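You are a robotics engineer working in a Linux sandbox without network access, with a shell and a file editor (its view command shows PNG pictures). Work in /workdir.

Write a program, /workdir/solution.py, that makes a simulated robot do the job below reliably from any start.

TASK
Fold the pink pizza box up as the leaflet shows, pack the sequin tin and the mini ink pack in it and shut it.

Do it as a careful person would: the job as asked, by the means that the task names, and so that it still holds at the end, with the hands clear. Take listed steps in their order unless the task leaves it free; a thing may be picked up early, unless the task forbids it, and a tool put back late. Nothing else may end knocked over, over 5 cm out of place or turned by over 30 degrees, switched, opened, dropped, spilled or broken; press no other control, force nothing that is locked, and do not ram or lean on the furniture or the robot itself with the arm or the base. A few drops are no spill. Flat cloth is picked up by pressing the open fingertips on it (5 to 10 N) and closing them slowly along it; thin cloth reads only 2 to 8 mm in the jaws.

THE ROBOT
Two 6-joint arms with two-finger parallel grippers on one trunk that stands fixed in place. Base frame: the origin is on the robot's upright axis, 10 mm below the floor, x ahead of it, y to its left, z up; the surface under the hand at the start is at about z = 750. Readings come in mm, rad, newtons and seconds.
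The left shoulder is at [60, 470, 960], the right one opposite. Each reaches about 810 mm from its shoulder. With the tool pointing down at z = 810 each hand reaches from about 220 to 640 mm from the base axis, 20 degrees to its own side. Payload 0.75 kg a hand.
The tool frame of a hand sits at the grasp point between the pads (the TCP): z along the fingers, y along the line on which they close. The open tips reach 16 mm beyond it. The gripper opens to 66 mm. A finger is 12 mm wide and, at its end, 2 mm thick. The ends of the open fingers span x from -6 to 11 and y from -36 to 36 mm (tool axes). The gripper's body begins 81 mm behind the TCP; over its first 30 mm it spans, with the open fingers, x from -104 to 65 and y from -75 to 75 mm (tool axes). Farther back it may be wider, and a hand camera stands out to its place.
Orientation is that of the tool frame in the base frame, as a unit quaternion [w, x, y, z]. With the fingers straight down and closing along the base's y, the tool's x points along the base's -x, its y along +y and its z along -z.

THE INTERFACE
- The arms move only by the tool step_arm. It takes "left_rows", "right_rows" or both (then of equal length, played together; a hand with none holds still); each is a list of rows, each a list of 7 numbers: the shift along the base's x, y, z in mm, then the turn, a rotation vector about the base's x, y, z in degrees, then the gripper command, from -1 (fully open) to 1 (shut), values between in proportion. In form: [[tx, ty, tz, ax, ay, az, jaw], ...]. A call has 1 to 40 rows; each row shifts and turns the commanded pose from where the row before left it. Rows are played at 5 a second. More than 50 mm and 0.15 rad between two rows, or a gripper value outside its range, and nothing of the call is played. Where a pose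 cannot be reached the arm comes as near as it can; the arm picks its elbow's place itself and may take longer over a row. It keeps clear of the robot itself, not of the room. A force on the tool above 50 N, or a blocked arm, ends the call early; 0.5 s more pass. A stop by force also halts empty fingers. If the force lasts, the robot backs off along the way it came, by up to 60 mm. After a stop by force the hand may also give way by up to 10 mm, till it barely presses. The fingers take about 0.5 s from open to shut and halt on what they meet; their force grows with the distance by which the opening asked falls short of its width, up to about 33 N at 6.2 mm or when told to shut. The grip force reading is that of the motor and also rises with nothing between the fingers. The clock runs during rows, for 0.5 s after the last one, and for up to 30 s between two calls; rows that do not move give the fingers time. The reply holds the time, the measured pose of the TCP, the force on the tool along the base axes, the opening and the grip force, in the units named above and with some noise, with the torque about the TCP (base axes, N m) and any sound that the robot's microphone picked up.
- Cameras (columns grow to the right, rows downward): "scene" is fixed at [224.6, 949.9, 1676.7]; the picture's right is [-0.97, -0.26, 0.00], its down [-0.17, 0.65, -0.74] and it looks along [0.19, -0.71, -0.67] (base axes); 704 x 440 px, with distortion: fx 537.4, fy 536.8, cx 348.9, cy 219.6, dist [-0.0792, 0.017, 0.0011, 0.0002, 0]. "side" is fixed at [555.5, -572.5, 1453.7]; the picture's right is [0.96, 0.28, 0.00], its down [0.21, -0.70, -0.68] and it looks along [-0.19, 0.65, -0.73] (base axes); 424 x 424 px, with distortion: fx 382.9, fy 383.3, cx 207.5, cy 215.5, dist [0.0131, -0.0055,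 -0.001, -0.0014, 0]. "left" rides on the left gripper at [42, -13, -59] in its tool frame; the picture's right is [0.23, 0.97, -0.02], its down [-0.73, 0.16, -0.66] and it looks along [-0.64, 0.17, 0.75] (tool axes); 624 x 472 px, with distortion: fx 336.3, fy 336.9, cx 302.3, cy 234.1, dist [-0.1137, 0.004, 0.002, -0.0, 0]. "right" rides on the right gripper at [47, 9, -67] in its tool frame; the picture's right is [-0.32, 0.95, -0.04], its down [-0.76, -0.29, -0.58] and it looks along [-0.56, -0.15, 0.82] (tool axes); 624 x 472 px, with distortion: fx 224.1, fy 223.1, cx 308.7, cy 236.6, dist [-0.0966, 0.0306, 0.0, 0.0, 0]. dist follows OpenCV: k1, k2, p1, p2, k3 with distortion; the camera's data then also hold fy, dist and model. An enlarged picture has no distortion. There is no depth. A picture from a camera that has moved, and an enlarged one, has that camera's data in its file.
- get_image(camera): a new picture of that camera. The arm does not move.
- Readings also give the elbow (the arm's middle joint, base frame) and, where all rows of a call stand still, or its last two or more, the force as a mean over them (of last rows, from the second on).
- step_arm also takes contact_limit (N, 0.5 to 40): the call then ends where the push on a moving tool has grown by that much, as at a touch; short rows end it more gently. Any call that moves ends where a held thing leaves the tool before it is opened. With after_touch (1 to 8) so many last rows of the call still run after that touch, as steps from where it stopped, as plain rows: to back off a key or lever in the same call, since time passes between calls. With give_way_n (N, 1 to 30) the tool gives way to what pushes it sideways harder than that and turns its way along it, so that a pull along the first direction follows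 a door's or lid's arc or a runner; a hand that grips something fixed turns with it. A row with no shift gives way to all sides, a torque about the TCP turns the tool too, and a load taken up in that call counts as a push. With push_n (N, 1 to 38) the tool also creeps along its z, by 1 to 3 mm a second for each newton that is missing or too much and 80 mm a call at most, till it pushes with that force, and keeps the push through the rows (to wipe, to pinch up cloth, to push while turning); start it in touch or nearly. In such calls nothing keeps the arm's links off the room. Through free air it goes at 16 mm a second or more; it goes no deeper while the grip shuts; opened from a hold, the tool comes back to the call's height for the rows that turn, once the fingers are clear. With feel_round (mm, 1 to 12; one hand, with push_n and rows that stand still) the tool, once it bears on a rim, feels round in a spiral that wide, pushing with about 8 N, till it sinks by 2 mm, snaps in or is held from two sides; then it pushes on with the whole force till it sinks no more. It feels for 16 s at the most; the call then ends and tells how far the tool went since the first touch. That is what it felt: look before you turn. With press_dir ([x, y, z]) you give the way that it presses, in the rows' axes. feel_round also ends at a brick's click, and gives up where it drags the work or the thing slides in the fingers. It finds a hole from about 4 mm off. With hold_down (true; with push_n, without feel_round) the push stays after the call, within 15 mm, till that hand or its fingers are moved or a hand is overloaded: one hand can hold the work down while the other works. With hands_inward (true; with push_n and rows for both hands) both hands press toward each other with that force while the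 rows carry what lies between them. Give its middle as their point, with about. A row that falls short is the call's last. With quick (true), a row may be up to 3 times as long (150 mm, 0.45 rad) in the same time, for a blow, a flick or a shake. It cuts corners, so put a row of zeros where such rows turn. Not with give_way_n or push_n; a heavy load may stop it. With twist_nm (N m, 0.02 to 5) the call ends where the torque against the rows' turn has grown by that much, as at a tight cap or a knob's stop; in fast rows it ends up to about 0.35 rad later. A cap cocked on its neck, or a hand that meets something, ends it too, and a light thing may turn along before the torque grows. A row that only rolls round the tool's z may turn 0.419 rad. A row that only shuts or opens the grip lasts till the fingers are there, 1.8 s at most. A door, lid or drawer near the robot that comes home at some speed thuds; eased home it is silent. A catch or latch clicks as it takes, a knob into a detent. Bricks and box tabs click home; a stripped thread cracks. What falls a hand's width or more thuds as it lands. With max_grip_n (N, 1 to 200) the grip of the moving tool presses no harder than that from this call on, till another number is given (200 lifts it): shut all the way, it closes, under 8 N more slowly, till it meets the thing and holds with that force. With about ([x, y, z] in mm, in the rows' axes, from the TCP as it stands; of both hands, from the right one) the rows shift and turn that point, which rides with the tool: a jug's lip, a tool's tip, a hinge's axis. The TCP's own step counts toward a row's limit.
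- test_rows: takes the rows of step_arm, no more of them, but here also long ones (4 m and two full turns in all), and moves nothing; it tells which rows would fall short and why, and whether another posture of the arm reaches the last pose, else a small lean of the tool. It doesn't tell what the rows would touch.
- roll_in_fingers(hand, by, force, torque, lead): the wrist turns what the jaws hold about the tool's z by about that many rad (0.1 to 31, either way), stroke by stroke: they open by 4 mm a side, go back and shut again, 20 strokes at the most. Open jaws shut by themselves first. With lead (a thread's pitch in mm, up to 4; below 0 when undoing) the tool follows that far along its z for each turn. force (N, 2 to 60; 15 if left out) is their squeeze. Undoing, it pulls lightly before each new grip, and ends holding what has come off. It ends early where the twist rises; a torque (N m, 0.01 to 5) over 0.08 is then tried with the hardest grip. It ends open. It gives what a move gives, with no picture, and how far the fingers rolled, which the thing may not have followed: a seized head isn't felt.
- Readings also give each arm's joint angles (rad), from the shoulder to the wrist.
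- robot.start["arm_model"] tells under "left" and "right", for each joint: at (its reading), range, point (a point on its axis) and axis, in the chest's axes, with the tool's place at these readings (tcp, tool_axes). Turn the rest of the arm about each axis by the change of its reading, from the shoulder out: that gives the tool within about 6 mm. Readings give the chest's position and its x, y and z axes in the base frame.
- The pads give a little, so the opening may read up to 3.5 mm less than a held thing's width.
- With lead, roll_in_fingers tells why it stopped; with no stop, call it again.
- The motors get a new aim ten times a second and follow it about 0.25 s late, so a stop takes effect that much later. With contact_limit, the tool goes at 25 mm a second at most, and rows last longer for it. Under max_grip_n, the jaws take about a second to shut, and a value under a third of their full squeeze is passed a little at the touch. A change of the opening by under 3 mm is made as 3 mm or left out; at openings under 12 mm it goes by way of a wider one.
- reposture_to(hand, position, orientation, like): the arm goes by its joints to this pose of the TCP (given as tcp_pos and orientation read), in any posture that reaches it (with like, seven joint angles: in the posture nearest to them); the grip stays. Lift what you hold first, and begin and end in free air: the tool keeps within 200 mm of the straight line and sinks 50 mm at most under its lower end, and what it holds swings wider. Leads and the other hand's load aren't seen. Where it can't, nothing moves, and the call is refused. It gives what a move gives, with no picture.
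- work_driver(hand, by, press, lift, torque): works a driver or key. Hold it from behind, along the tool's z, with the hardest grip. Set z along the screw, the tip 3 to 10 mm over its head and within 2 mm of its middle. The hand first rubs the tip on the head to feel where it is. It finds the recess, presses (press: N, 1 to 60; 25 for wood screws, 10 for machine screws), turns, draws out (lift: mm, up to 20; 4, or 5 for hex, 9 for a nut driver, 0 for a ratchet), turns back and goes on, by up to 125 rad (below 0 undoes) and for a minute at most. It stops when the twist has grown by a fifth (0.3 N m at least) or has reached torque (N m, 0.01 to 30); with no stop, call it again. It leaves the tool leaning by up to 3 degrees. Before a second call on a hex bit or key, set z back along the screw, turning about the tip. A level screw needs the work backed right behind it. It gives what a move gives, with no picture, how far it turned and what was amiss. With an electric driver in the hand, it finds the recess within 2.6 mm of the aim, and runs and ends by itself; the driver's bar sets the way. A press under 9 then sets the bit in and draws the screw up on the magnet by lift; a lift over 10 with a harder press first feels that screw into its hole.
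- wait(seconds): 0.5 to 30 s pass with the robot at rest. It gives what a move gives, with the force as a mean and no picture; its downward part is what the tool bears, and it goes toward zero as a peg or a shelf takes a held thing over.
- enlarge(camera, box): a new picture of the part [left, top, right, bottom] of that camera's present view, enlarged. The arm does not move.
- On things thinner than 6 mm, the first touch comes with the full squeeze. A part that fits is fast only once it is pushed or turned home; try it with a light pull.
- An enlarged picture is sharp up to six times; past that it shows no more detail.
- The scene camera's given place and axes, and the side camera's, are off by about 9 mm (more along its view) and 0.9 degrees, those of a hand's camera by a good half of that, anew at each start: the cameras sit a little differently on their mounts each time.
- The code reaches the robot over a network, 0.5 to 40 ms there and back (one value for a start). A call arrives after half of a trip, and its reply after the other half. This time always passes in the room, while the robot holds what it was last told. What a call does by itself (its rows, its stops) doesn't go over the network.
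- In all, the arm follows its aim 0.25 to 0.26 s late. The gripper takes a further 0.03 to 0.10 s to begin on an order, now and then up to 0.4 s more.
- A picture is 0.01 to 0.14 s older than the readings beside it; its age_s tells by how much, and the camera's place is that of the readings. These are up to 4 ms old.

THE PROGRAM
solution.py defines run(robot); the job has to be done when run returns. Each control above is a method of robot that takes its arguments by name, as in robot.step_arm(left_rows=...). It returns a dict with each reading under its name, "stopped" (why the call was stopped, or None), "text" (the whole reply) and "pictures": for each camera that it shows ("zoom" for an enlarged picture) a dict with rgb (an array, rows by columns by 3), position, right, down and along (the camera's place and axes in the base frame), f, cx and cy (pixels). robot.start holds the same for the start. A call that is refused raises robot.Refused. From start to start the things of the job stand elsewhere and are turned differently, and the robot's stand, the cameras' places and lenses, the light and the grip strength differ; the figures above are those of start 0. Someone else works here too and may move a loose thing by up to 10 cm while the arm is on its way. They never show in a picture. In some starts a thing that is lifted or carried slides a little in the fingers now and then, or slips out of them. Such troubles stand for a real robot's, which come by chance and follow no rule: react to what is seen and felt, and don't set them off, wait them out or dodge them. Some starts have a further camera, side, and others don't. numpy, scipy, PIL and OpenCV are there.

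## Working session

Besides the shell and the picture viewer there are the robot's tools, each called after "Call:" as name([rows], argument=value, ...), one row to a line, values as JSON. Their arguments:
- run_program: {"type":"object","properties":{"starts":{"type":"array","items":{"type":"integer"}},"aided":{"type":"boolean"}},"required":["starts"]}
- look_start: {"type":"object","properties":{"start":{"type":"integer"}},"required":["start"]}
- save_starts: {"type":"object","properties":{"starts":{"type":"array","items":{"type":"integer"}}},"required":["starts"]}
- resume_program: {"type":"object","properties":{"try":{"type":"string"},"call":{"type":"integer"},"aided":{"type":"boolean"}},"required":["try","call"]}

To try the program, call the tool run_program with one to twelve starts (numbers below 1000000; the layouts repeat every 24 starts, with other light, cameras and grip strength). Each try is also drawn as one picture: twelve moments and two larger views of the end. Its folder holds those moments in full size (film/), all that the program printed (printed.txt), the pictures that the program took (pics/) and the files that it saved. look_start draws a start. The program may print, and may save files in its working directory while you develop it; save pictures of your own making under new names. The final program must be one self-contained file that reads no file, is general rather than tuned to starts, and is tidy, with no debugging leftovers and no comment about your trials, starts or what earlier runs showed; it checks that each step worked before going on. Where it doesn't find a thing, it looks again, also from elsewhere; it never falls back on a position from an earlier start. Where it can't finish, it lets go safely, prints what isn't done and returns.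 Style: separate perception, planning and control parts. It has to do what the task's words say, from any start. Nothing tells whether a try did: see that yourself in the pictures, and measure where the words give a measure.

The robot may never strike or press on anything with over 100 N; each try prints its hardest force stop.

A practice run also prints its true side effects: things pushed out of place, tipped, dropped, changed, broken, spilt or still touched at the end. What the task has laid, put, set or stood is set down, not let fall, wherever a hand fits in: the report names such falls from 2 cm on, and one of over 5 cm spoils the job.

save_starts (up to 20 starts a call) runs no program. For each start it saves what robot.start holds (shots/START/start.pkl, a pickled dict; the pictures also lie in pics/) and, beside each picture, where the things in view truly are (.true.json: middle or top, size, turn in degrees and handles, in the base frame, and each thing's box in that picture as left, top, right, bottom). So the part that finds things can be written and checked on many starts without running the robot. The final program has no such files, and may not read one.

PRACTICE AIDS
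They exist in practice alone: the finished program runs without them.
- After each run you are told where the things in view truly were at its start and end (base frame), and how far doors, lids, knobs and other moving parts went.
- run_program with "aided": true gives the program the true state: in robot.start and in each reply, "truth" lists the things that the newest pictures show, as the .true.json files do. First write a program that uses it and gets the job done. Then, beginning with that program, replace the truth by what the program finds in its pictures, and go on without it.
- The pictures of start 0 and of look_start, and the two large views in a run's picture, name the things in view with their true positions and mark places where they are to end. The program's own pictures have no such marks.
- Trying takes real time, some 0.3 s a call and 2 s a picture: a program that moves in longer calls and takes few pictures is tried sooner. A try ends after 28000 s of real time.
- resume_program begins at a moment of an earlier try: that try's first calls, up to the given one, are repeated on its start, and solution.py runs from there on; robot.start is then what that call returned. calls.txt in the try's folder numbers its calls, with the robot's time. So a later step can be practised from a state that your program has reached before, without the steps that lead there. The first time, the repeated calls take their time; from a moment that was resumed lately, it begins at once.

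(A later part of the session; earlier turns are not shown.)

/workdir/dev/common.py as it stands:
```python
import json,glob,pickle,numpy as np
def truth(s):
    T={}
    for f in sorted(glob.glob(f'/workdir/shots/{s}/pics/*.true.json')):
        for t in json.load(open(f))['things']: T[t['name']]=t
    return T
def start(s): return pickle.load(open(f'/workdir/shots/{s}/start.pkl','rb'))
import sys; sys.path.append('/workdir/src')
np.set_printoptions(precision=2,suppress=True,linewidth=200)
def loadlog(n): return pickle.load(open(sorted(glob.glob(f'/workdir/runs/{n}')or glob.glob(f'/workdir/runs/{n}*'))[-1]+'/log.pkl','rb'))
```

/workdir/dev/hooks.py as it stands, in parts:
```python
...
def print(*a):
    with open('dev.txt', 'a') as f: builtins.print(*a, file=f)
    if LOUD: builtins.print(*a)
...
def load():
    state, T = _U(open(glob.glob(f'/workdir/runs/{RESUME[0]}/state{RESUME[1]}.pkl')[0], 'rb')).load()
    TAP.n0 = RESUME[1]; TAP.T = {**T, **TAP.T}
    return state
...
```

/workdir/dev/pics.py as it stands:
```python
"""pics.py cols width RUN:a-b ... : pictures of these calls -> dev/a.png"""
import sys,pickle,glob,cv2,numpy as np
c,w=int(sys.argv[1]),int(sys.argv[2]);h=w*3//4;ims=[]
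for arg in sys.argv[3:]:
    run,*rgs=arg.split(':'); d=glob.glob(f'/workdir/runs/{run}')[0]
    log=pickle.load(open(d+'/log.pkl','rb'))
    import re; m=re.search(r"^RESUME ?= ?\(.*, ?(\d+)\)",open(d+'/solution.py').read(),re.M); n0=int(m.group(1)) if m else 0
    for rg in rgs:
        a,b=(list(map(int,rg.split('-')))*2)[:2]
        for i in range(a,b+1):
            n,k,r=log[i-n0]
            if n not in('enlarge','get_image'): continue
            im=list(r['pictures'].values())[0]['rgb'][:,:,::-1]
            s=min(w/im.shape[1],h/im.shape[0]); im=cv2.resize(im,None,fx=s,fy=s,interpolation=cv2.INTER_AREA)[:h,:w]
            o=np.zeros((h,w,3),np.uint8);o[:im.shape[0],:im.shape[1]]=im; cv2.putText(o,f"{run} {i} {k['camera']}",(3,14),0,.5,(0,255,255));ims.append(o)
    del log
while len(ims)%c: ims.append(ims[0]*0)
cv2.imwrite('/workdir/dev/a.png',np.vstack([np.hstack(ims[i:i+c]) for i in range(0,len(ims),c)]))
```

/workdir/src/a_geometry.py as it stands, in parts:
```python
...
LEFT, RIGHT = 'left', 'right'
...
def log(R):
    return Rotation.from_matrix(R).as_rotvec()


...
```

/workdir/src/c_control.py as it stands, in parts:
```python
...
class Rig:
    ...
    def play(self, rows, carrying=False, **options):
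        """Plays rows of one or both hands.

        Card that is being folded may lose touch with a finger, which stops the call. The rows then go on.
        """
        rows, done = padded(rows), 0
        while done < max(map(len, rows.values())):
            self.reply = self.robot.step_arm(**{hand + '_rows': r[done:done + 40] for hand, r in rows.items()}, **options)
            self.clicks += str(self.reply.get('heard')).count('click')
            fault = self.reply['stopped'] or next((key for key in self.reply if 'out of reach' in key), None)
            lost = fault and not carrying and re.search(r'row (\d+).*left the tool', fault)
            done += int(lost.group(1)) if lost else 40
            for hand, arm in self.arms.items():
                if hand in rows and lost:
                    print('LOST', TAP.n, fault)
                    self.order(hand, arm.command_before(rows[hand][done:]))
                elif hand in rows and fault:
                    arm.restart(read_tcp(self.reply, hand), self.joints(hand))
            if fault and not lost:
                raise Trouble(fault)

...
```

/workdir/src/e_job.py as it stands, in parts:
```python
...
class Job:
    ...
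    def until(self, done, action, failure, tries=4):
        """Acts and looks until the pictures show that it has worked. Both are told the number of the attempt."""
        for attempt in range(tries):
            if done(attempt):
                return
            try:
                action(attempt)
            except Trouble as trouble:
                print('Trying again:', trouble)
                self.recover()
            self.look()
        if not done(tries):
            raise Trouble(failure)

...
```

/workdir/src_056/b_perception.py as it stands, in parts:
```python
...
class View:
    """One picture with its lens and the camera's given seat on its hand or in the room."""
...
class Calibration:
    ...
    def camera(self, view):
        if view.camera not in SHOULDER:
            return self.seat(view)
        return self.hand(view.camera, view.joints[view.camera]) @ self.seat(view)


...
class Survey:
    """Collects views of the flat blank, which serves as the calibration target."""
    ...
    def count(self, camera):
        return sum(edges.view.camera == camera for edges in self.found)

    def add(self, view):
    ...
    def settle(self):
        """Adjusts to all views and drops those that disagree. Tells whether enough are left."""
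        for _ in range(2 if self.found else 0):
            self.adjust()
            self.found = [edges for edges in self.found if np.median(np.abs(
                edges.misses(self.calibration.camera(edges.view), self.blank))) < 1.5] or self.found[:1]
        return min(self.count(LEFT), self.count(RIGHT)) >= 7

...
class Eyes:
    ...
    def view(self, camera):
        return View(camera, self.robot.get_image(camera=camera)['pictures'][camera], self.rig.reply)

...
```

```bash
cd /workdir
sed -n 1,330p src/b_perception.py
```

```text
from a_geometry import *
# ======================================================================================
# Perception
# ======================================================================================

TABLE_GUESS = 742
PLACE_SPREADS = {'x': 15, 'y': 15, 'yaw': 6}
BOARD_HEIGHT, TUB_HEIGHT, LEAFLET_SLOPE = 8, 95, 0.55


def sample(image, uv):
    uv = np.asarray(uv, np.float32)
    return cv2.remap(image, uv[..., 0], uv[..., 1], cv2.INTER_LINEAR, borderMode=cv2.BORDER_REPLICATE)


class View:
    """One picture with its lens and the camera's given seat on its hand or in the room."""

    def __init__(self, camera, picture, reading):
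        self.camera, self.rgb = camera, picture['rgb']
        U, _, V = np.linalg.svd(np.array([picture['right'], picture['down'], picture['along']], float).T)
        self.seat = pose(U @ V, picture['position'])
        self.joints = {hand: read_joints(reading, hand) for hand in SHOULDER}
        self.widths = {hand: reading[hand + '_grip_width'] for hand in SHOULDER}
        if camera in SHOULDER:
            self.seat = inv(read_tcp(reading, camera) @ TCP_TO_TIP) @ self.seat
        self.focal = np.array([picture['f'], picture.get('fy', picture['f'])], float)
        self.centre = np.array([picture['cx'], picture['cy']], float)
        self.dist = np.array(picture.get('dist', np.zeros(5)), float)
        self.size = np.array(self.rgb.shape[1::-1])
        smooth = cv2.GaussianBlur(self.rgb.astype(np.float32), (0, 0), 0.7)
        self.logs = np.log(smooth + 8)
        self.pink = self.logs @ np.float32([0.45, -1, 0.55])
        self.light = self.logs.mean(2)
        dark = (smooth.max(2) < 62).astype(np.uint8)
        self.robot = cv2.dilate(cv2.erode(dark, np.ones((7, 7))), np.ones((11, 11)))

    def project(self, T, points):
        """Pixels of points as seen from the camera pose T; far off the picture if behind it."""
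        C = (np.asarray(points, float) - T[:3, 3]) @ T[:3, :3]
        k1, k2, p1, p2, k3 = self.dist
        depth = np.maximum(C[..., 2], 1e-2)
        x, y = C[..., 0] / depth, C[..., 1] / depth
        r2 = np.minimum(x * x + y * y, 2.6)
        k = 1 + r2 * (k1 + r2 * (k2 + r2 * k3))
        a, b = np.clip(x, -2, 2), np.clip(y, -2, 2)
        u = x * k + 2 * p1 * a * b + p2 * (r2 + 2 * a * a)
        v = y * k + 2 * p2 * a * b + p1 * (r2 + 2 * b * b)
        return np.clip(np.stack([u, v], -1) * self.focal + self.centre, -2e4, 2e4)

    def rays(self, T, uv):
        K = np.array([[self.focal[0], 0, self.centre[0]], [0, self.focal[1], self.centre[1]], [0, 0, 1]])
        xy = cv2.undistortPoints(np.asarray(uv, float).reshape(-1, 1, 2), K, self.dist).reshape(-1, 2)
        return np.c_[xy, np.ones(len(xy))] @ T[:3, :3].T

    def shows(self, uv):
        """Whether pixels are in the picture and not taken by the robot's dark body."""
        inside = np.all((uv > 2) & (uv < self.size - 3), -1)
        at = np.clip(np.round(uv).astype(int), 0, self.size - 1)
        return inside & (self.robot[at[..., 1], at[..., 0]] == 0)


def edge_samples(step=4):
    """Points along the cuts and creases of the flat blank."""
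    rows = []
    for number, name in enumerate(HINGES, 1):
        panel = PANELS[name]
        for i in (0, *panel.cut):
            n = int(np.linalg.norm(panel.edges[i]) / step)
            for t in (np.arange(n) + 0.5) / max(n, 1):
                point = panel.corners[i] + t * panel.edges[i]
                if name == 'inner wall' and i == 2 and 28 < abs(point[0]) < 62:
                    point = point + 2 * panel.normals[i]
                rows.append((number, point, unit(panel.edges[i]), panel.normals[i], i == 0))
    return [np.array(column) for column in zip(*rows)]


EDGE_PANEL, EDGE_POINT, EDGE_ALONG, EDGE_OUT, EDGE_IS_CREASE = edge_samples()


def place_points(box, panels, points):
    T = np.array([box.placed[name] for name in PANELS])[panels]
    return np.einsum('nij,nj->ni', T[:, :3, :3], points) + T[:, :3, 3]


def first_hits(box, eye, points):
    """For rays from the eye through the points: how far along (1 at the point) each meets each panel."""
    hits = np.full((len(PANELS), len(points)), np.inf)
    for number, (name, panel) in enumerate(PANELS.items()):
        T = inv(box.placed[name])
        start, rays = apply(T, eye), (points - eye) @ T[:3, :3].T
        t = -start[2] / np.where(np.abs(rays[:, 2]) < 1e-9, 1e-9, rays[:, 2])
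        met = start + rays * t[:, None]
        inside = np.all(met @ panel.normals.T <= (panel.corners * panel.normals).sum(1), 1) & (t > 0)
        hits[number, inside] = t[inside]
    return hits


class Edges:
    """The box's edges that were found in a view, within `reach` pixels of where they were expected.

    The outline shows as a drop in pinkness, an edge in front of other card as a step in brightness.
    """

    def __init__(self, view, T, box, reach, without=()):
        self.view = view
        eye = T[:3, 3]
        absent = np.isin(list(PANELS), list(without))
        facing = np.array([np.sign(apply(inv(box.placed[name]), eye)[2]) for name in PANELS])
        faces = np.array([box.placed[name][:3, 2] for name in PANELS]) * facing[:, None]
        points = EDGE_POINT + np.outer(facing[EDGE_PANEL], Z) * CARD / 2
        placed = place_points(box, EDGE_PANEL, points)
        uv = view.project(T, placed)
        along = unit(view.project(T, place_points(box, EDGE_PANEL, points + EDGE_ALONG)) - uv)
        normal = along[:, ::-1] * [1, -1]
        outward = ((view.project(T, place_points(box, EDGE_PANEL, points + EDGE_OUT)) - uv) * normal).sum(1)
        normal *= np.sign(outward)[:, None]
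        window = int(np.clip(reach / 2, 3, 8))
        hits = first_hits(box, eye, placed)
        beyond = first_hits(box, eye, eye + view.rays(T, np.clip(uv + normal * (window + 1), -50, view.size + 50)))
        hits[absent] = beyond[absent] = hits[EDGE_PANEL, np.arange(len(placed))] = np.inf
        outline = np.isinf(beyond.min(0))
        distinct = outline | ((faces[EDGE_PANEL] * faces[beyond.argmin(0)]).sum(1) < cos(30))
        edge_on = (faces[EDGE_PANEL] * unit(eye - placed)).sum(1) < 0.12
        keep = (hits.min(0) > 0.997) & view.shows(uv) & distinct & ~absent[EDGE_PANEL] & ~(edge_on & EDGE_IS_CREASE)
        uv, normal, self.expected = uv[keep], normal[keep], EDGE_PANEL[keep]
        offset, self.strength = self.search(view, uv, normal, outline[keep], reach, window)
        found = self.strength > 1
        self.panels, self.points, self.outline = self.expected[found], points[keep][found], outline[keep][found]
        self.normal, self.pixels = normal[found], (uv + normal * offset[:, None])[found]

    @staticmethod
    def search(view, uv, normal, outline, reach, window):
        if not len(uv):
            return np.zeros(0), np.zeros(0)
        steps = np.arange(-reach - window - 1, reach + window + 1.1, 0.5)
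        line = uv[:, None] + normal[:, None] * steps[:, None]
        k = 2 * window
        kernel = np.r_[np.ones(k), 0, -np.ones(k)].astype(np.float32)[None] / k
        drop = np.where(outline[:, None], cv2.filter2D(sample(view.pink, line), -1, kernel) / 0.06,
                        np.abs(cv2.filter2D(sample(view.light, line), -1, kernel)) / 0.1)
        clear = cv2.erode(view.shows(line).astype(np.uint8), np.ones((1, 2 * k + 1)))
        drop, steps = (drop * clear)[:, k:-k], steps[k:-k]
        best = drop[:, 2:-2].argmax(1) + 2
        a, b, c = (drop[np.arange(len(uv)), best + i] for i in (-2, 0, 2))
        offset = steps[best] + np.clip(0.5 * (a - c) / np.minimum(a - 2 * b + c, -1e-6), -1, 1)
        return offset, np.where(b >= np.maximum(a, c), b, 0)

    def misses(self, T, box):
        uv = self.view.project(T, place_points(box, self.panels, self.points))
        return ((uv - self.pixels) * self.normal).sum(1)


def soften(residuals, scale):
    """Residuals whose squares sum to the Cauchy loss."""
    return np.sign(residuals) * np.sqrt(np.log1p((residuals / scale) ** 2))


def solve(residuals, spread, start=None, rounds=6):
    """Gauss-Newton steps for unknowns that have a normal prior of this spread about zero."""
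    spread = np.asarray(spread, float)
    start = np.zeros(len(spread)) if start is None else start / spread
    return spread * least_squares(lambda x: np.r_[residuals(x * spread), x], start,
                                  diff_step=None, max_nfev=rounds, method='trf', x_scale=3).x


def descend(cost, start):
    simplex = start + 3 * np.eye(len(start) + 1, len(start), -1)
    return minimize(cost, start, method='Nelder-Mead', options={'initial_simplex': simplex, 'xatol': 0.05})


def table_grid(z, cell):
    x, y = np.meshgrid(np.arange(0, 860, cell), np.arange(-620, 800, cell), indexing='ij')
    return np.stack([x, y, np.full(x.shape, z)], -1).astype(float)


def find_blank(view, T, z, cell=4):
    """The place of the flat blank on the table that best explains the pink in a view."""
    grid = table_grid(z, cell)
    uv = view.project(T, grid)
    seen, pink = view.shows(uv).astype(np.float32), sample(view.pink, uv)
    size, best = 2 * int(330 / cell) + 1, (-np.inf, None)
    for yaw in range(-180, 180, 6):
        blank, shape = Box({'x': 0, 'y': 0, 'z': 0, 'yaw': yaw}), np.zeros((size, size), np.float32)
        for name in PANELS:
            cv2.fillConvexPoly(shape, np.round(blank.corners(name)[:, 1::-1] / cell + size // 2).astype(np.int32), 1)
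        ring = cv2.dilate(shape, cv2.getStructuringElement(cv2.MORPH_ELLIPSE, (17, 17))) - shape
        (n_in, s_in), (n_out, s_out) = ([correlate(image, mask) for image in (seen, pink * seen)]
                                        for mask in (shape, ring))
        n_in, n_out = np.maximum(n_in, 1), np.maximum(n_out, 1)
        score = (s_in / n_in - s_out / n_out) * np.sqrt(n_in * n_out / (n_in + n_out))
        if score.max() > best[0]:
            x, y, _ = grid.reshape(-1, 3)[score.argmax()]
            best = score.max(), Box({'x': x, 'y': y, 'z': z, 'yaw': yaw})
    return best[1]


def resect(view, T, box, reaches):
    """Moves the camera till the box's edges fit. Gives them, or None if too few of them fit."""
    x = np.zeros(6)
    for reach in reaches:
        edges = Edges(view, T @ small_motion(x), box, reach)
        if len(edges.pixels) < 30:
            return None
        x = solve(lambda x: soften(edges.misses(T @ small_motion(x), box), max(0.7, reach / 6)),
                  [0.06] * 3 + [15] * 3, x, 15)
    good = np.abs(edges.misses(T @ small_motion(x), box)) < 1.5
    return edges if good.sum() > max(40, 0.6 * len(edges.expected)) else None


class Calibration:
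    """How far the joints' zeros, the cameras and the right shoulder are from where they are read."""

    def __init__(self, errors=None):
        self.errors = errors or {}

    def zero_error(self, hand):
        return self.errors.get(hand + ' joints', np.zeros(6))

    def footing(self, hand):
        return small_motion(self.errors.get(hand + ' shoulder', np.zeros(6)))

    def hand(self, hand, joints):
        return self.footing(hand) @ forward(hand, joints + self.zero_error(hand))

    def seat(self, view):
        error = self.errors.get(view.camera, np.zeros(6))
        return pose(exp(error[:3]) @ view.seat[:3, :3], view.seat[:3, 3] + error[3:])

    def camera(self, view):
        if view.camera not in SHOULDER:
            return self.seat(view)
        return self.hand(view.camera, view.joints[view.camera]) @ self.seat(view)


def calibrate(all_edges, blank):
    """Finds the calibration and the blank's place with which all views of the blank agree."""
    spreads = {}
    for camera in sorted({edges.view.camera for edges in all_edges}):
        spreads[camera] = [0.01] * 3 + [8] * 3
        if camera in SHOULDER:
            spreads[camera + ' joints'] = [0.01] * 3 + [0.04] * 3
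        if camera == RIGHT:
            spreads[camera + ' shoulder'] = [0.002] * 3 + [6] * 3

    def unpack(x):
        moved = blank.but({key: blank[key] + d for key, d in zip(('x', 'y', 'z', 'yaw'), x)})
        return Calibration(dict(zip(spreads, x[4:].reshape(-1, 6)))), moved

    def residuals(x, scale):
        calibration, box = unpack(x)
        return np.concatenate([0.5 * soften(edges.misses(calibration.camera(edges.view), box), scale)
                               for edges in all_edges])

    x, spread = None, np.r_[60, 60, 15, 10, np.concatenate(list(spreads.values()))]
    for scale in (20, 4, 1):
        x = solve(lambda x: residuals(x, scale), spread, x, 12)
    return unpack(x)


class Survey:
    """Collects views of the flat blank, which serves as the calibration target."""

    def __init__(self):
        self.calibration, self.blank, self.found = Calibration(), None, []

    def count(self, camera):
        return sum(edges.view.camera == camera for edges in self.found)

    def add(self, view):
        T, known = self.calibration.camera(view), self.count(view.camera)
        on_hand = view.camera in SHOULDER
        blank = find_blank(view, T, TABLE_GUESS) if on_hand and not known else self.blank
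        edges = resect(view, T, blank, (40, 24, 12, 6, 3) if on_hand else (70, 40, 20, 10, 5, 3))
        if edges:
            self.found.append(edges)
            self.blank = self.blank or blank
            if on_hand and known in (0, 2):
                self.adjust()

    def adjust(self):
        self.calibration, self.blank = calibrate(self.found, self.blank)

    def settle(self):
        """Adjusts to all views and drops those that disagree. Tells whether enough are left."""
        for _ in range(2 if self.found else 0):
            self.adjust()
            self.found = [edges for edges in self.found if np.median(np.abs(
                edges.misses(self.calibration.camera(edges.view), self.blank))) < 1.5] or self.found[:1]
        return min(self.count(LEFT), self.count(RIGHT)) >= 7

    def pink_levels(self):
        """For each camera, the pinkness midway between the card's and the table's."""
        levels = {}
        for edges in self.found:
            across = edges.pixels + 4 * np.multiply.outer([1, -1], edges.normal)
            levels.setdefault(edges.view.camera, []).extend(sample(edges.view.pink, across).mean(0))
        return {camera: np.median(values) for camera, values in levels.items()}


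def stamp(reach, cell, yaw):
    """The cells of a square kernel, in the frame of a thing that is turned by `yaw`."""
    steps = np.arange(-int(reach / cell), int(reach / cell) + 1) * cell
    x, y = np.meshgrid(steps, steps, indexing='ij')
    return apply(turn(Z, -yaw), np.stack([x, y, 0 * x], -1))


def correlate(image, kernel):
    return cv2.filter2D(image.astype(np.float32), -1, kernel.astype(np.float32), borderType=cv2.BORDER_CONSTANT)


class Table:
    """The table's front edge, the foot of what stands at its back, and the board on it."""

    CELL = 4

    def __init__(self, survey):
        self.z = survey.blank['z'] - CARD / 2
        self.grid = grid = table_grid(self.z, self.CELL)
        colour, slope = self.mosaic(survey)
        self.board = self.find_board(colour)
        on_blank = np.isfinite(first_hits(survey.blank, 1e6 * Z, grid.reshape(-1, 3))).any(0).reshape(slope.shape)
        lines = ((slope > 0.22) & (self.board.beside(grid) > 30) & (grid[..., 0] > PLATFORM_FRONT)
                 & (cv2.dilate(on_blank.astype(np.uint8), np.ones((7, 7))) == 0))
        self.front = self.find_front(grid[lines & (grid[..., 0] < 430)])
        _, parts, stats, _ = cv2.connectedComponentsWithStats((lines & (self.inward(grid) > 280)).astype(np.uint8))
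        standing = (parts > 0) & (stats[parts, cv2.CC_STAT_AREA] > 25)
        foot = np.where(standing, grid[..., 0], grid[-1, 0, 0]).min(0)
        paper = ((np.abs(grid[..., 0] - foot - 35) < 23) & (colour[..., 2] > 0)).sum(0) > 2
        self.leaflet, self.tubs = ((np.where(kind, foot, 1e3) + np.abs(grid[0, :, 1] - grid[0, :, 1:2])).min(1)
```

```bash
cd /workdir/dev && python3 - <<'E'
from common import *
import cv2
L=loadlog('058_start9')
ims=[]
for i,(n,k,r) in enumerate(L[:62]):
    if n=='step_arm':
        for h in('left','right'):
            rows=k.get(h+'_rows')
            if rows and len(rows)==2 and not np.any(np.array(rows)[:,:6]):
                im=cv2.resize(r['pictures'][h]['rgb'][:,:,::-1],(256,192),interpolation=cv2.INTER_AREA); cv2.putText(im,f'{i}{h}',(3,14),0,.5,(0,255,255)); ims.append(im)
ims.append(cv2.resize(L[0][2]['pictures']['scene']['rgb'][:,:,::-1],(256,192)))
while len(ims)%5: ims.append(ims[0]*0)
cv2.imwrite('a.png',np.vstack([np.hstack(ims[i:i+5]) for i in range(0,len(ims),5)]))
E
```

```text
Traceback (most recent call last):
  File "<stdin>", line 10, in <module>
KeyError: 'left'
```

View /workdir/dev/a.png

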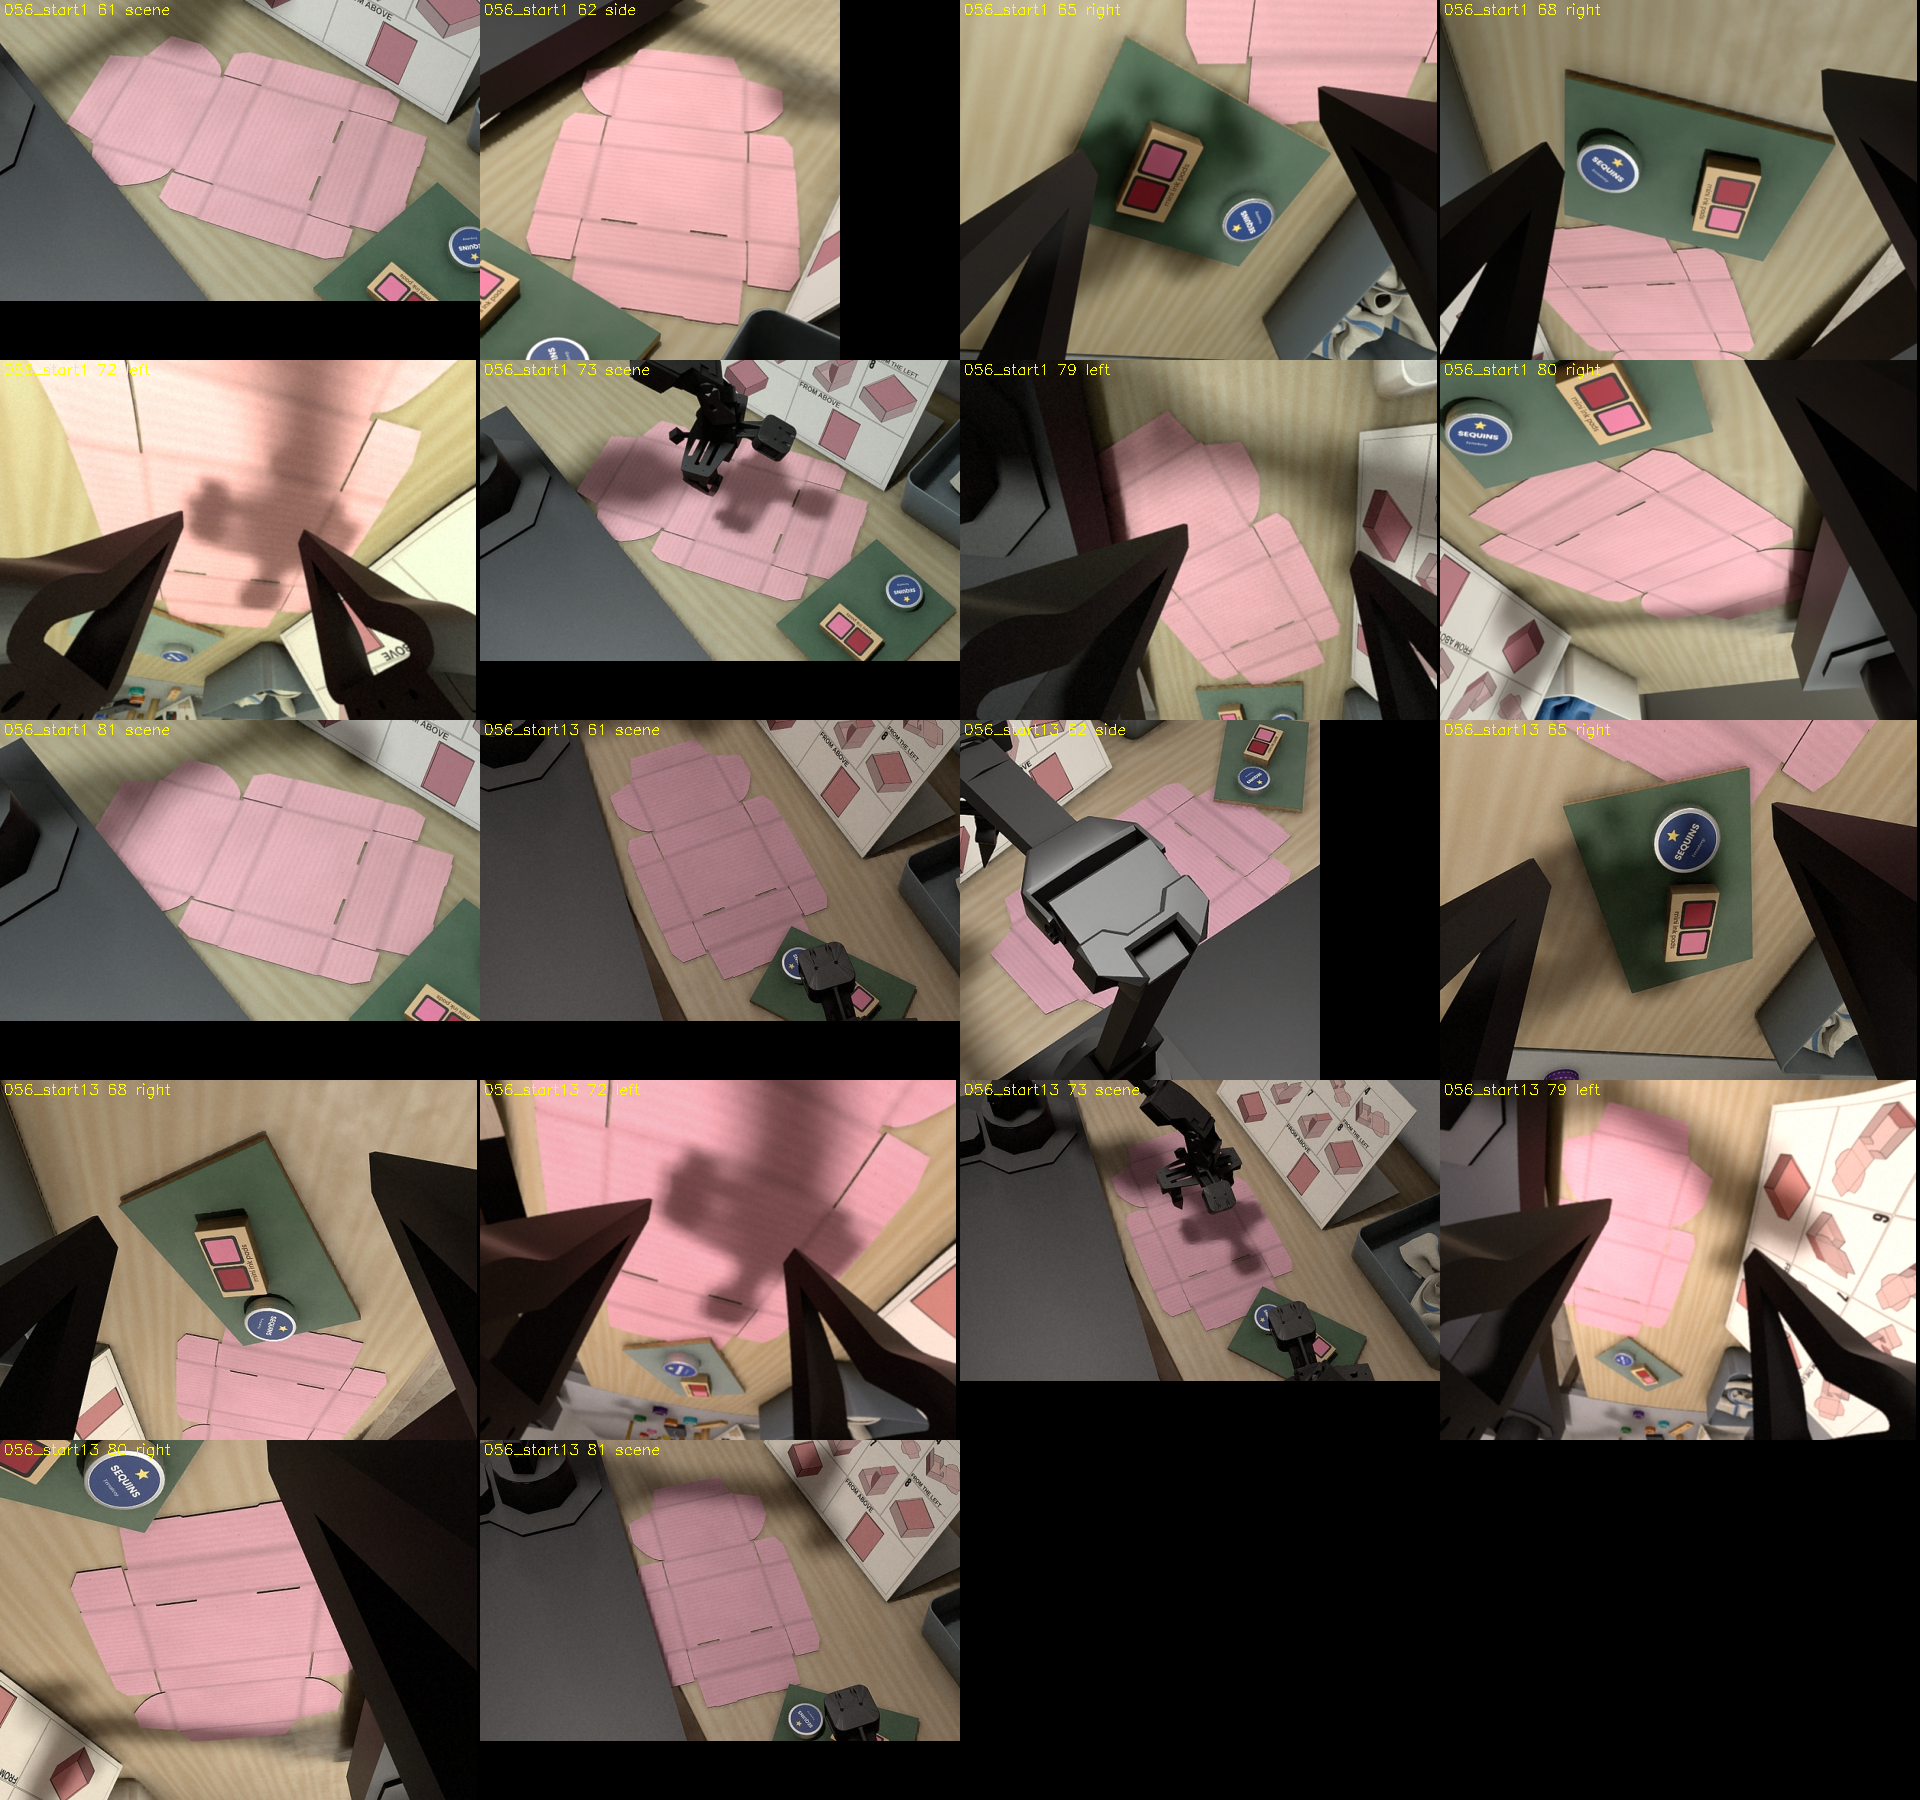

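```bash
cd /workdir/dev && cat > sv.py <<'E'
"""sv.py RUNGLOB: replays the survey"""
from common import *
from d_planning import *
import b_perception as bp, time
_r=bp.resect
def rs(view,T,box,reaches):
    x = np.zeros(6)
    e=_r(view,T,box,reaches)
    OUT.append(view.camera[0]+('%d/%d'%(len(e.pixels),len(e.expected)) if e else '--'))
    return e
bp.resect=rs
for d in sorted(glob.glob('/workdir/runs/'+sys.argv[1])):
    L=pickle.load(open(d+'/log.pkl','rb'))[:64]; s=Survey(); OUT=[]; t=time.time()
    for n,k,r in L:
        if 'left_force' in r: last=r
        if n=='get_image' or (n=='enlarge' and k['camera'] in('scene','side') and s.blank): s.add(View(k['camera'],list(r['pictures'].values())[0],last))
    ok=s.settle()
    print(d[14:],ok,s.count(LEFT),s.count(RIGHT),' '.join(OUT),s.blank and [round(s.blank[k]) for k in('x','y','z','yaw')],'%.0fs'%(time.time()-t))
E
python3 sv.py 058_start9; python3 pics.py 5 256 058_start9:1-62
```

```text
058_start9 False 9 4 l295/296 l213/216 l253/256 l216/217 l187/194 l235/238 l272/273 l213/215 l252/258 r249/251 r-- r277/289 r201/311 r-- r-- r-- r-- r191/298 s259/296 s337/337 [473, 147, 736, 30] 9s
```

View /workdir/dev/a.png

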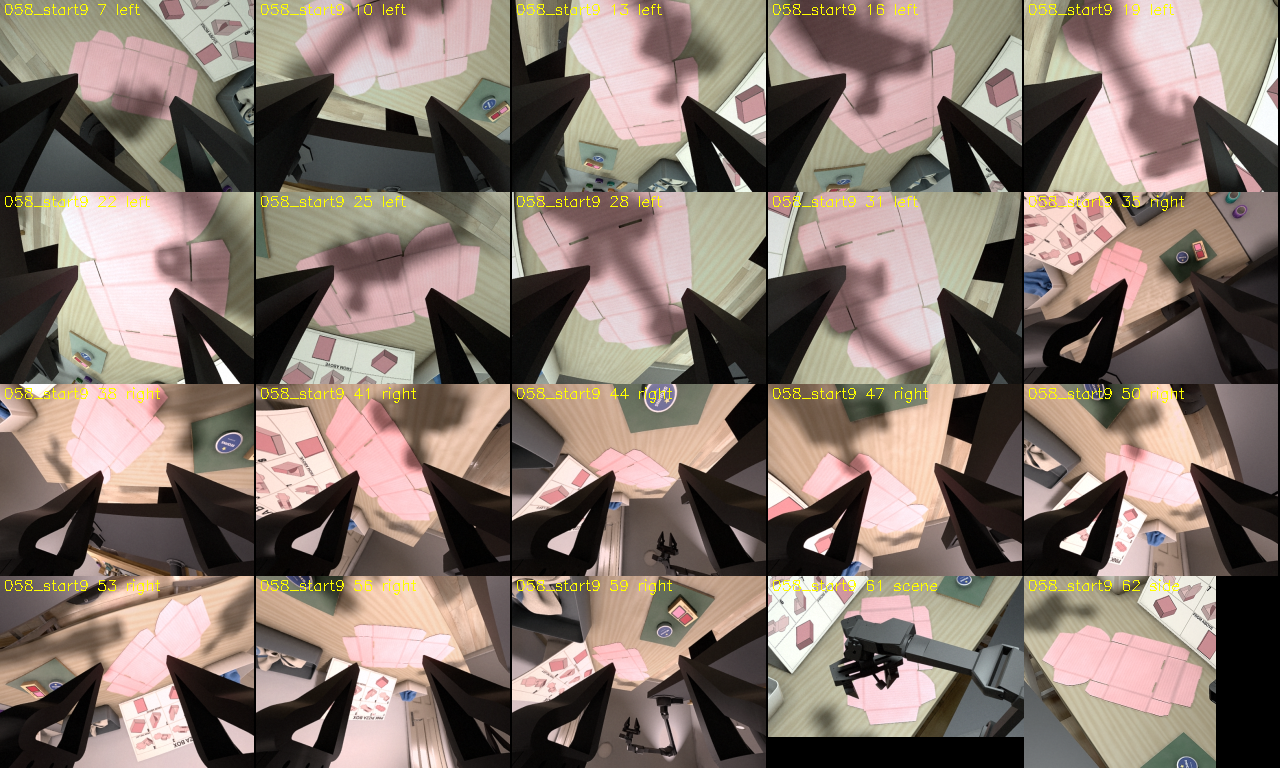

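```bash
cd /workdir/dev && python3 - <<'E'
from common import *
L=loadlog('058_start9')
for i,pts in ((35,[(230,170),(300,120),(80,80)]),(38,[(300,100),(210,170),(420,150),(150,150)]),(50,[(400,240),(300,210),(400,150),(240,330)]),(53,[(480,90),(380,170),(480,200),(420,330)]),(56,[(330,160),(440,170),(400,90),(290,300)])):
    im=list(L[i][2]['pictures'].values())[0]['rgb']
    print(i,[im[y-3:y+4,x-3:x+4].mean((0,1)).round().astype(int).tolist() for x,y in pts])
E
sed -n 330,605p ../src/b_perception.py
```

```text
35 [[254, 177, 179], [179, 147, 124], [239, 207, 198]]
38 [[254, 219, 223], [254, 224, 229], [234, 197, 172], [214, 180, 158]]
50 [[254, 238, 245], [254, 222, 227], [251, 221, 200], [253, 250, 248]]
53 [[254, 224, 230], [254, 229, 236], [226, 188, 160], [225, 158, 159]]
56 [[254, 222, 227], [255, 233, 241], [249, 219, 193], [254, 253, 254]]
        self.leaflet, self.tubs = ((np.where(kind, foot, 1e3) + np.abs(grid[0, :, 1] - grid[0, :, 1:2])).min(1)
                                   for kind in (True, binary_opening(~paper, np.ones(15))))

    def mosaic(self, survey):
        """Seen from above, the colour against the table's and its slope, as medians over the views."""
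        colours, slopes = [], []
        for edges in survey.found:
            view, T = edges.view, survey.calibration.camera(edges.view)
            uv = view.project(T, self.grid)
            pixel = ((self.grid - T[:3, 3]) ** 2).sum(-1) / (T[2, 3] - self.z) / view.focal[0]
            wood = np.median(sample(view.logs, [edges.pixels + 6 * edges.normal]), 1)
            colours.append(np.where((view.shows(uv) & (pixel < 7))[..., None], sample(view.logs, uv) - wood, np.nan))
            slopes.append(2 * np.concatenate(np.gradient(colours[-1], axis=(0, 1)), -1))
        colour, slope = (np.ma.median(np.ma.masked_invalid(layers), 0).filled(0) for layers in (colours, slopes))
        return colour, np.linalg.norm(slope, axis=-1)

    def find_board(self, colour):
        green = (colour @ [-1, 1, 0] > 0.14) & (colour @ [0, 1, -1] > -0.36) & (colour[..., 0] < -0.3)
        green = cv2.morphologyEx((green & (self.grid[..., 0] < 640)).astype(np.uint8), cv2.MORPH_OPEN, np.ones((3, 3)))
        count, parts, stats, _ = cv2.connectedComponentsWithStats(cv2.dilate(green, np.ones((7, 7))))
        if count < 2:
            return Block(shift(), (0, 0))
        cells = self.grid[(parts == 1 + stats[1:, cv2.CC_STAT_AREA].argmax()) & (green > 0)]
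        middle, size, yaw = cv2.minAreaRect(cells[:, :2].astype(np.float32))
        return Block(shift(*middle, self.z + BOARD_HEIGHT) @ turn(Z, yaw), np.add(size, 2 * self.CELL))

    @staticmethod
    def find_front(points):
        """The line x = a + b y through most of the points."""
        best = (50, 0, 0)
        for b in np.arange(-0.6, 0.6, 0.01):
            votes = np.convolve(np.histogram(points[:, 0] - b * points[:, 1], 150, (0, 450))[0], np.ones(3), 'same')
            best = max(best, (votes.max(), 3 * votes.argmax() + 1.5, b))
        return best[1:]

    def inward(self, points):
        """How far points are from the front edge."""
        a, b = self.front
        return (points[..., 0] - a - b * points[..., 1]) / np.hypot(1, b)

    def distance(self, points):
        """How far points are from the board, from the leaflet, which leans back, and from the tubs."""
        leaflet, tubs = (np.interp(points[..., 1], self.grid[0, :, 1], foot) - points[..., 0]
                         for foot in (self.leaflet, self.tubs))
        height = points[..., 2] - self.z
        return np.minimum.reduce([leaflet + LEAFLET_SLOPE * height, self.board.distance(points),
                                  np.maximum(tubs - 0.15 * height, height - TUB_HEIGHT)])


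class Item:
    """A thing to be packed, known by the print on its top."""

    def __init__(self, name, size, rounding, patches):
        self.name, self.shape = name, Block(shift(), size, rounding)
        self.patches = [(Block(shift(x, y), (width, length), radius), np.log(np.add(rgb, 8)))
                        for x, y, width, length, radius, rgb in patches]
        cells = stamp(size[0] / 2, 1.5, 0)
        self.points = cells[self.shape.beside(cells) < 0]
        self.pattern = self.painted(self.points)

    def painted(self, points):
        """The print at these points, with zero mean and unit norm."""
        colours, on_top = np.zeros(points.shape), self.shape.beside(points) < 0
        for patch, colour in self.patches:
            colours += (colour - colours) * np.clip(0.5 - patch.beside(points) / 1.5, 0, 1)[..., None]
        colours = (colours - colours[on_top].mean()) * on_top[..., None]
        return colours / np.linalg.norm(colours)

    def spot(self, view, T, z, cell=2):
        """Where in one view something looks most like it: x, y, z, yaw and size in percent."""
        grid = table_grid(z, cell)[90:330, 60:560]
        uv = view.project(T, grid)
        image, best = sample(view.logs, uv), (-1, None)
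        inside = np.all((uv > 0) & (uv < view.size), -1)
        for yaw in range(0, 360, 15):
            cells = stamp(46, cell, yaw)
            pattern, mask = self.painted(cells), self.shape.beside(cells) < 0
            spread = correlate((image ** 2).sum(2), mask) - correlate(image.sum(2), mask) ** 2 / (3 * mask.sum())
            score = sum(correlate(image[..., c], pattern[..., c]) for c in range(3))
            score *= inside / np.sqrt(np.abs(spread) + 0.1 * mask.sum())
            if score.max() > best[0]:
                best = score.max(), np.r_[grid.reshape(-1, 3)[score.argmax()], yaw, 100]
        return best[1]

    def likeness(self, view, T, place):
        points = apply(shift(*place[:3]) @ turn(Z, place[3]), self.points * place[4] / 100)
        colours = sample(view.logs, [view.project(T, points)])[0]
        return (colours * self.pattern).sum() / np.sqrt((colours.var() + 0.01) * colours.size)

    def find(self, views, calibration, table):
        """The thing as a block, or None unless two of the views show it at the same place."""
        sights = [(view, calibration.camera(view)) for view in views]
        z = table.z + BOARD_HEIGHT / 2 + self.shape.size[2]

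        def cost(place):
            return (((place[2] - z) / 40) ** 2 + ((place[4] - 100) / 50) ** 2
                    - sum(max(self.likeness(*sight, place), 0) ** 3 for sight in sights))

        def fit_from(view, T):
            spot = self.spot(view, T, z)
            ray = np.r_[(spot[:3] - T[:3, 3]) / (z - T[2, 3]), 0, 0]
            return descend(cost, min((spot + rise * ray for rise in range(-10, 13, 2)), key=cost))

        place = min((fit_from(*sight) for sight in sights), key=lambda fit: fit.fun).x
        self.last = [self.likeness(*sight, place) for sight in sights]
        if sorted(self.likeness(*sight, place) for sight in sights)[-2] < 0.55:
            return None
        return self.block(place)

    def find_again(self, view, T, thing):
        """The thing as one view shows it close to where it was, at the same height; or None."""
        def place(change):
            return np.r_[thing.top + [*change[:2], 0], thing.yaw + change[2], 100 * thing.size[0] / self.shape.size[0]]

        def cost(change):
            return -self.likeness(view, T, place(change))

        start = min(((x, y, 0) for x in range(-12, 13, 3) for y in range(-12, 13, 3)), key=cost)
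        fit = descend(cost, start)
        self.last = [-fit.fun]
        return self.block(place(fit.x)) if fit.fun < -0.55 else None

    def block(self, place):
        scale = place[4] / 100
        return Block(shift(*place[:3]) @ turn(Z, place[3]), self.shape.size * scale, self.shape.rounding * scale)


TIN = Item('sequin tin', (50, 50, 16), 25, [
    (0, 0, 60, 60, 0, (215, 215, 220)), (0, 0, 42.5, 42.5, 21.2, (65, 78, 140)),
    (0, 0.7, 29, 5, 0, (155, 160, 195)), (0, 12, 7, 7, 3.5, (220, 200, 130))])
INK_PACK = Item('mini ink pack', (77, 42.5, 17), 0, [
    (0, 0, 90, 60, 0, (220, 185, 135)), (-15.3, 3.6, 29, 29, 3, (70, 58, 58)), (15.3, 3.6, 29, 29, 3, (70, 58, 58)),
    (-15.3, 3.6, 24, 24, 2, (185, 60, 75)), (15.3, 3.6, 24, 24, 2, (235, 140, 175))])
ITEMS = (TIN, INK_PACK)


class Tracker:
    """Fits the half-folded box to views from calibrated cameras. Reaches and tolerances are in mm."""

    def __init__(self, views, calibration, pink_levels, near):
        self.sights = []
        for view in views:
            T = calibration.camera(view)
            self.sights.append((view, T, view.focal[0] / np.linalg.norm(T[:3, 3] - near)))
        self.masks = [(np.clip((view.pink - pink_levels[view.camera]) / 0.04, -1, 1) * (view.robot == 0))[::4, ::4]
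                      for view in views]

    def overlap(self, corners):
        """How much more pink than other things there is in the silhouette."""
        total = 0
        for (view, T, scale), mask in zip(self.sights, self.masks):
            shape = np.zeros(mask.shape, np.uint8)
            for outline in np.split(view.project(T, corners).astype(np.int32), CORNER_COUNTS[:-1]):
                cv2.fillConvexPoly(shape, outline, 1, shift=2)
            total += mask[shape > 0].sum() / scale ** 2
        return total

    def slide(self, box):
        """Slides and turns the box onto the pink."""
        corners = apply(inv(box.frame), box.all_corners())
        moves = np.array([(x, y, a / 3) for x in (0, -1, 1) for y in (0, -1, 1) for a in (0, -1, 1)])
        place, step = np.array([box['x'], box['y'], box['yaw']]), 48
        while step > 2:
            best = np.argmax([self.overlap(apply(shift(x, y, box['z']) @ turn(Z, yaw), corners))
                              for x, y, yaw in place + step * moves])
            place, step = place + step * moves[best], step if best else step / 2
        return box.but(zip(('x', 'y', 'yaw'), place))

    def edges(self, box, reach, without):
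        return [Edges(view, T, box, max(1, round(reach * scale)), without) for view, T, scale in self.sights]

    def support(self, box, without=(), tolerance=1.5):
        """For each panel: how many of its edge points should show, and how many of them do."""
        expected = found = np.zeros(len(PANELS))
        for edges, (_, T, scale) in zip(self.edges(box, tolerance + 1, without), self.sights):
            closeness = np.exp(-0.5 * (edges.misses(T, box) / scale / tolerance) ** 2)
            expected = expected + np.bincount(edges.expected, minlength=len(PANELS))
            found = found + np.bincount(edges.panels, closeness, len(PANELS))
        return expected, found

    def evidence(self, box, without=(), tolerance=1.5):
        expected, found = self.support(box, without, tolerance)
        return found.sum() - 0.3 * expected.sum()

    def refine(self, box, spreads, reaches, without=()):
        """Adjusts the values named in `spreads` till the edges fit."""
        def changed(x):
            return box.but({key: box[key] + d for key, d in zip(spreads, x)})

        def residuals(x):
            moved = changed(x)
            return np.concatenate([soften(edges.misses(T, moved) / scale, max(0.8, reach / 4))
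                                   * np.where(edges.outline, 1, 0.5) for edges, (_, T, scale) in zip(found, self.sights)])

        x = np.zeros(len(spreads))
        for reach in reaches:
            found = self.edges(changed(x), reach, without)
            x = solve(residuals, list(spreads.values()), x)
        return changed(x)

    def scan(self, box, names, afresh):
        """Tries all angles of these creases from the base outward; afresh, without the panels still to come."""
        names = [name for name in HINGES if name in names]
        for i, name in enumerate(names):
            without = hanging_on(names[i + 1:]) if afresh else ()
            box = max((box.but({name: angle}) for angle in (box[name], *range(0, 125, 4))),
                      key=lambda bent: self.evidence(bent, without, 2) - 0.3 * abs(bent[name] - box[name]))
            box = self.refine(box, {name: 3}, (3,), without)
        return box

    def locate(self, starts, without=()):
        """The place that fits best, searched from these."""
        return max((self.refine(start, PLACE_SPREADS, (16, 8, 4, 2), without) for start in (*starts, *map(self.slide, starts))),
                   key=lambda moved: self.evidence(moved, without))

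    def relocate(self, box):
        """The box where it is now; a place far from the known one has to fit clearly better."""
        near, anywhere = self.refine(box, PLACE_SPREADS, (8, 4, 2)), self.locate([box])
        return anywhere if self.evidence(anywhere) > max(self.evidence(near), 0) + 30 else near

    def track(self, box, expected, loose):
        """The box as it is now, and the share of its edges that show.

        `expected` holds the values that the last action should have changed, `loose` the creases that can have moved.
        """
        def polish(box, without=()):
            return self.refine(box, {**PLACE_SPREADS, **dict.fromkeys(sorted(loose), 2)}, (6, 3, 2), without)

        angles = {name: expected[name] for name in HINGES if name in expected}
        unsure = hanging_on(angles)
        located = polish(self.locate([box.but(expected)] + [box] * ('x' in expected), unsure), unsure)
        guesses = [located.but(angles)] + [located.but({name: box[name] for name in angles})] * (len(angles) > 1)
        guesses += [self.scan(located, angles, True)] * (len(angles) > 1)
        guesses = [located.but(angles)] + [self.scan(guess, angles, False) for guess in guesses if angles]
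        box = max(map(polish, guesses), key=lambda guess: self.evidence(guess) - 0.5 * sum(
            min(abs(guess[name] - angle), 30) for name, angle in angles.items()))
        amiss = [name for name, e, f in zip(PANELS, *self.support(box)) if f < 0.4 * e - 3]
        amiss = {*amiss, *(PANELS[name].parent for name in amiss)} & set(loose)
        if amiss:
            box = max((box, *(polish(self.scan(box, amiss, afresh)) for afresh in (False, True))),
                      key=lambda guess: self.evidence(guess) + 5 * (guess is box))
        expected, found = self.support(box)
        return box, found.sum() / max(expected.sum(), 150)


class Eyes:
    """Takes pictures."""

    def __init__(self, robot, rig):
        self.robot, self.rig = robot, rig
        self.calibration, self.pink_levels = Calibration(), {}
        self.wide = {camera: View(camera, picture, robot.start) for camera, picture in robot.start['pictures'].items()}
        self.fixed = [camera for camera in self.wide if camera not in SHOULDER]

    def view(self, camera):
        return View(camera, self.robot.get_image(camera=camera)['pictures'][camera], self.rig.reply)

    def close_up(self, camera, points, margin=45):
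        """A view that is enlarged round these points."""
        wide = self.wide[camera]
        T = self.calibration.seat(wide)
        if camera in SHOULDER:
            T = self.calibration.hand(camera, self.rig.joints(camera)) @ T
        uv = wide.project(T, points)
        pad = margin * wide.focal[0] / np.linalg.norm(points.mean(0) - T[:3, 3])
        share = max(((np.ptp(uv, axis=0) + 2 * pad) / wide.size).max(), 1 / 6)
        if share > 0.75:
            return self.view(camera)
        size = wide.size * share
        corner = np.clip((uv.min(0) + uv.max(0) - size) / 2, 0, wide.size - size)
        reply = self.robot.enlarge(camera=camera, box=[int(v) for v in (*corner, *(corner + size))])
        return View(camera, reply['pictures']['zoom'], self.rig.reply)

    def tracker(self, cameras, corners, margin):
        views = [self.close_up(camera, corners, margin) for camera in cameras if camera in self.pink_levels]
        return Tracker(views, self.calibration, self.pink_levels, corners.mean(0))
```

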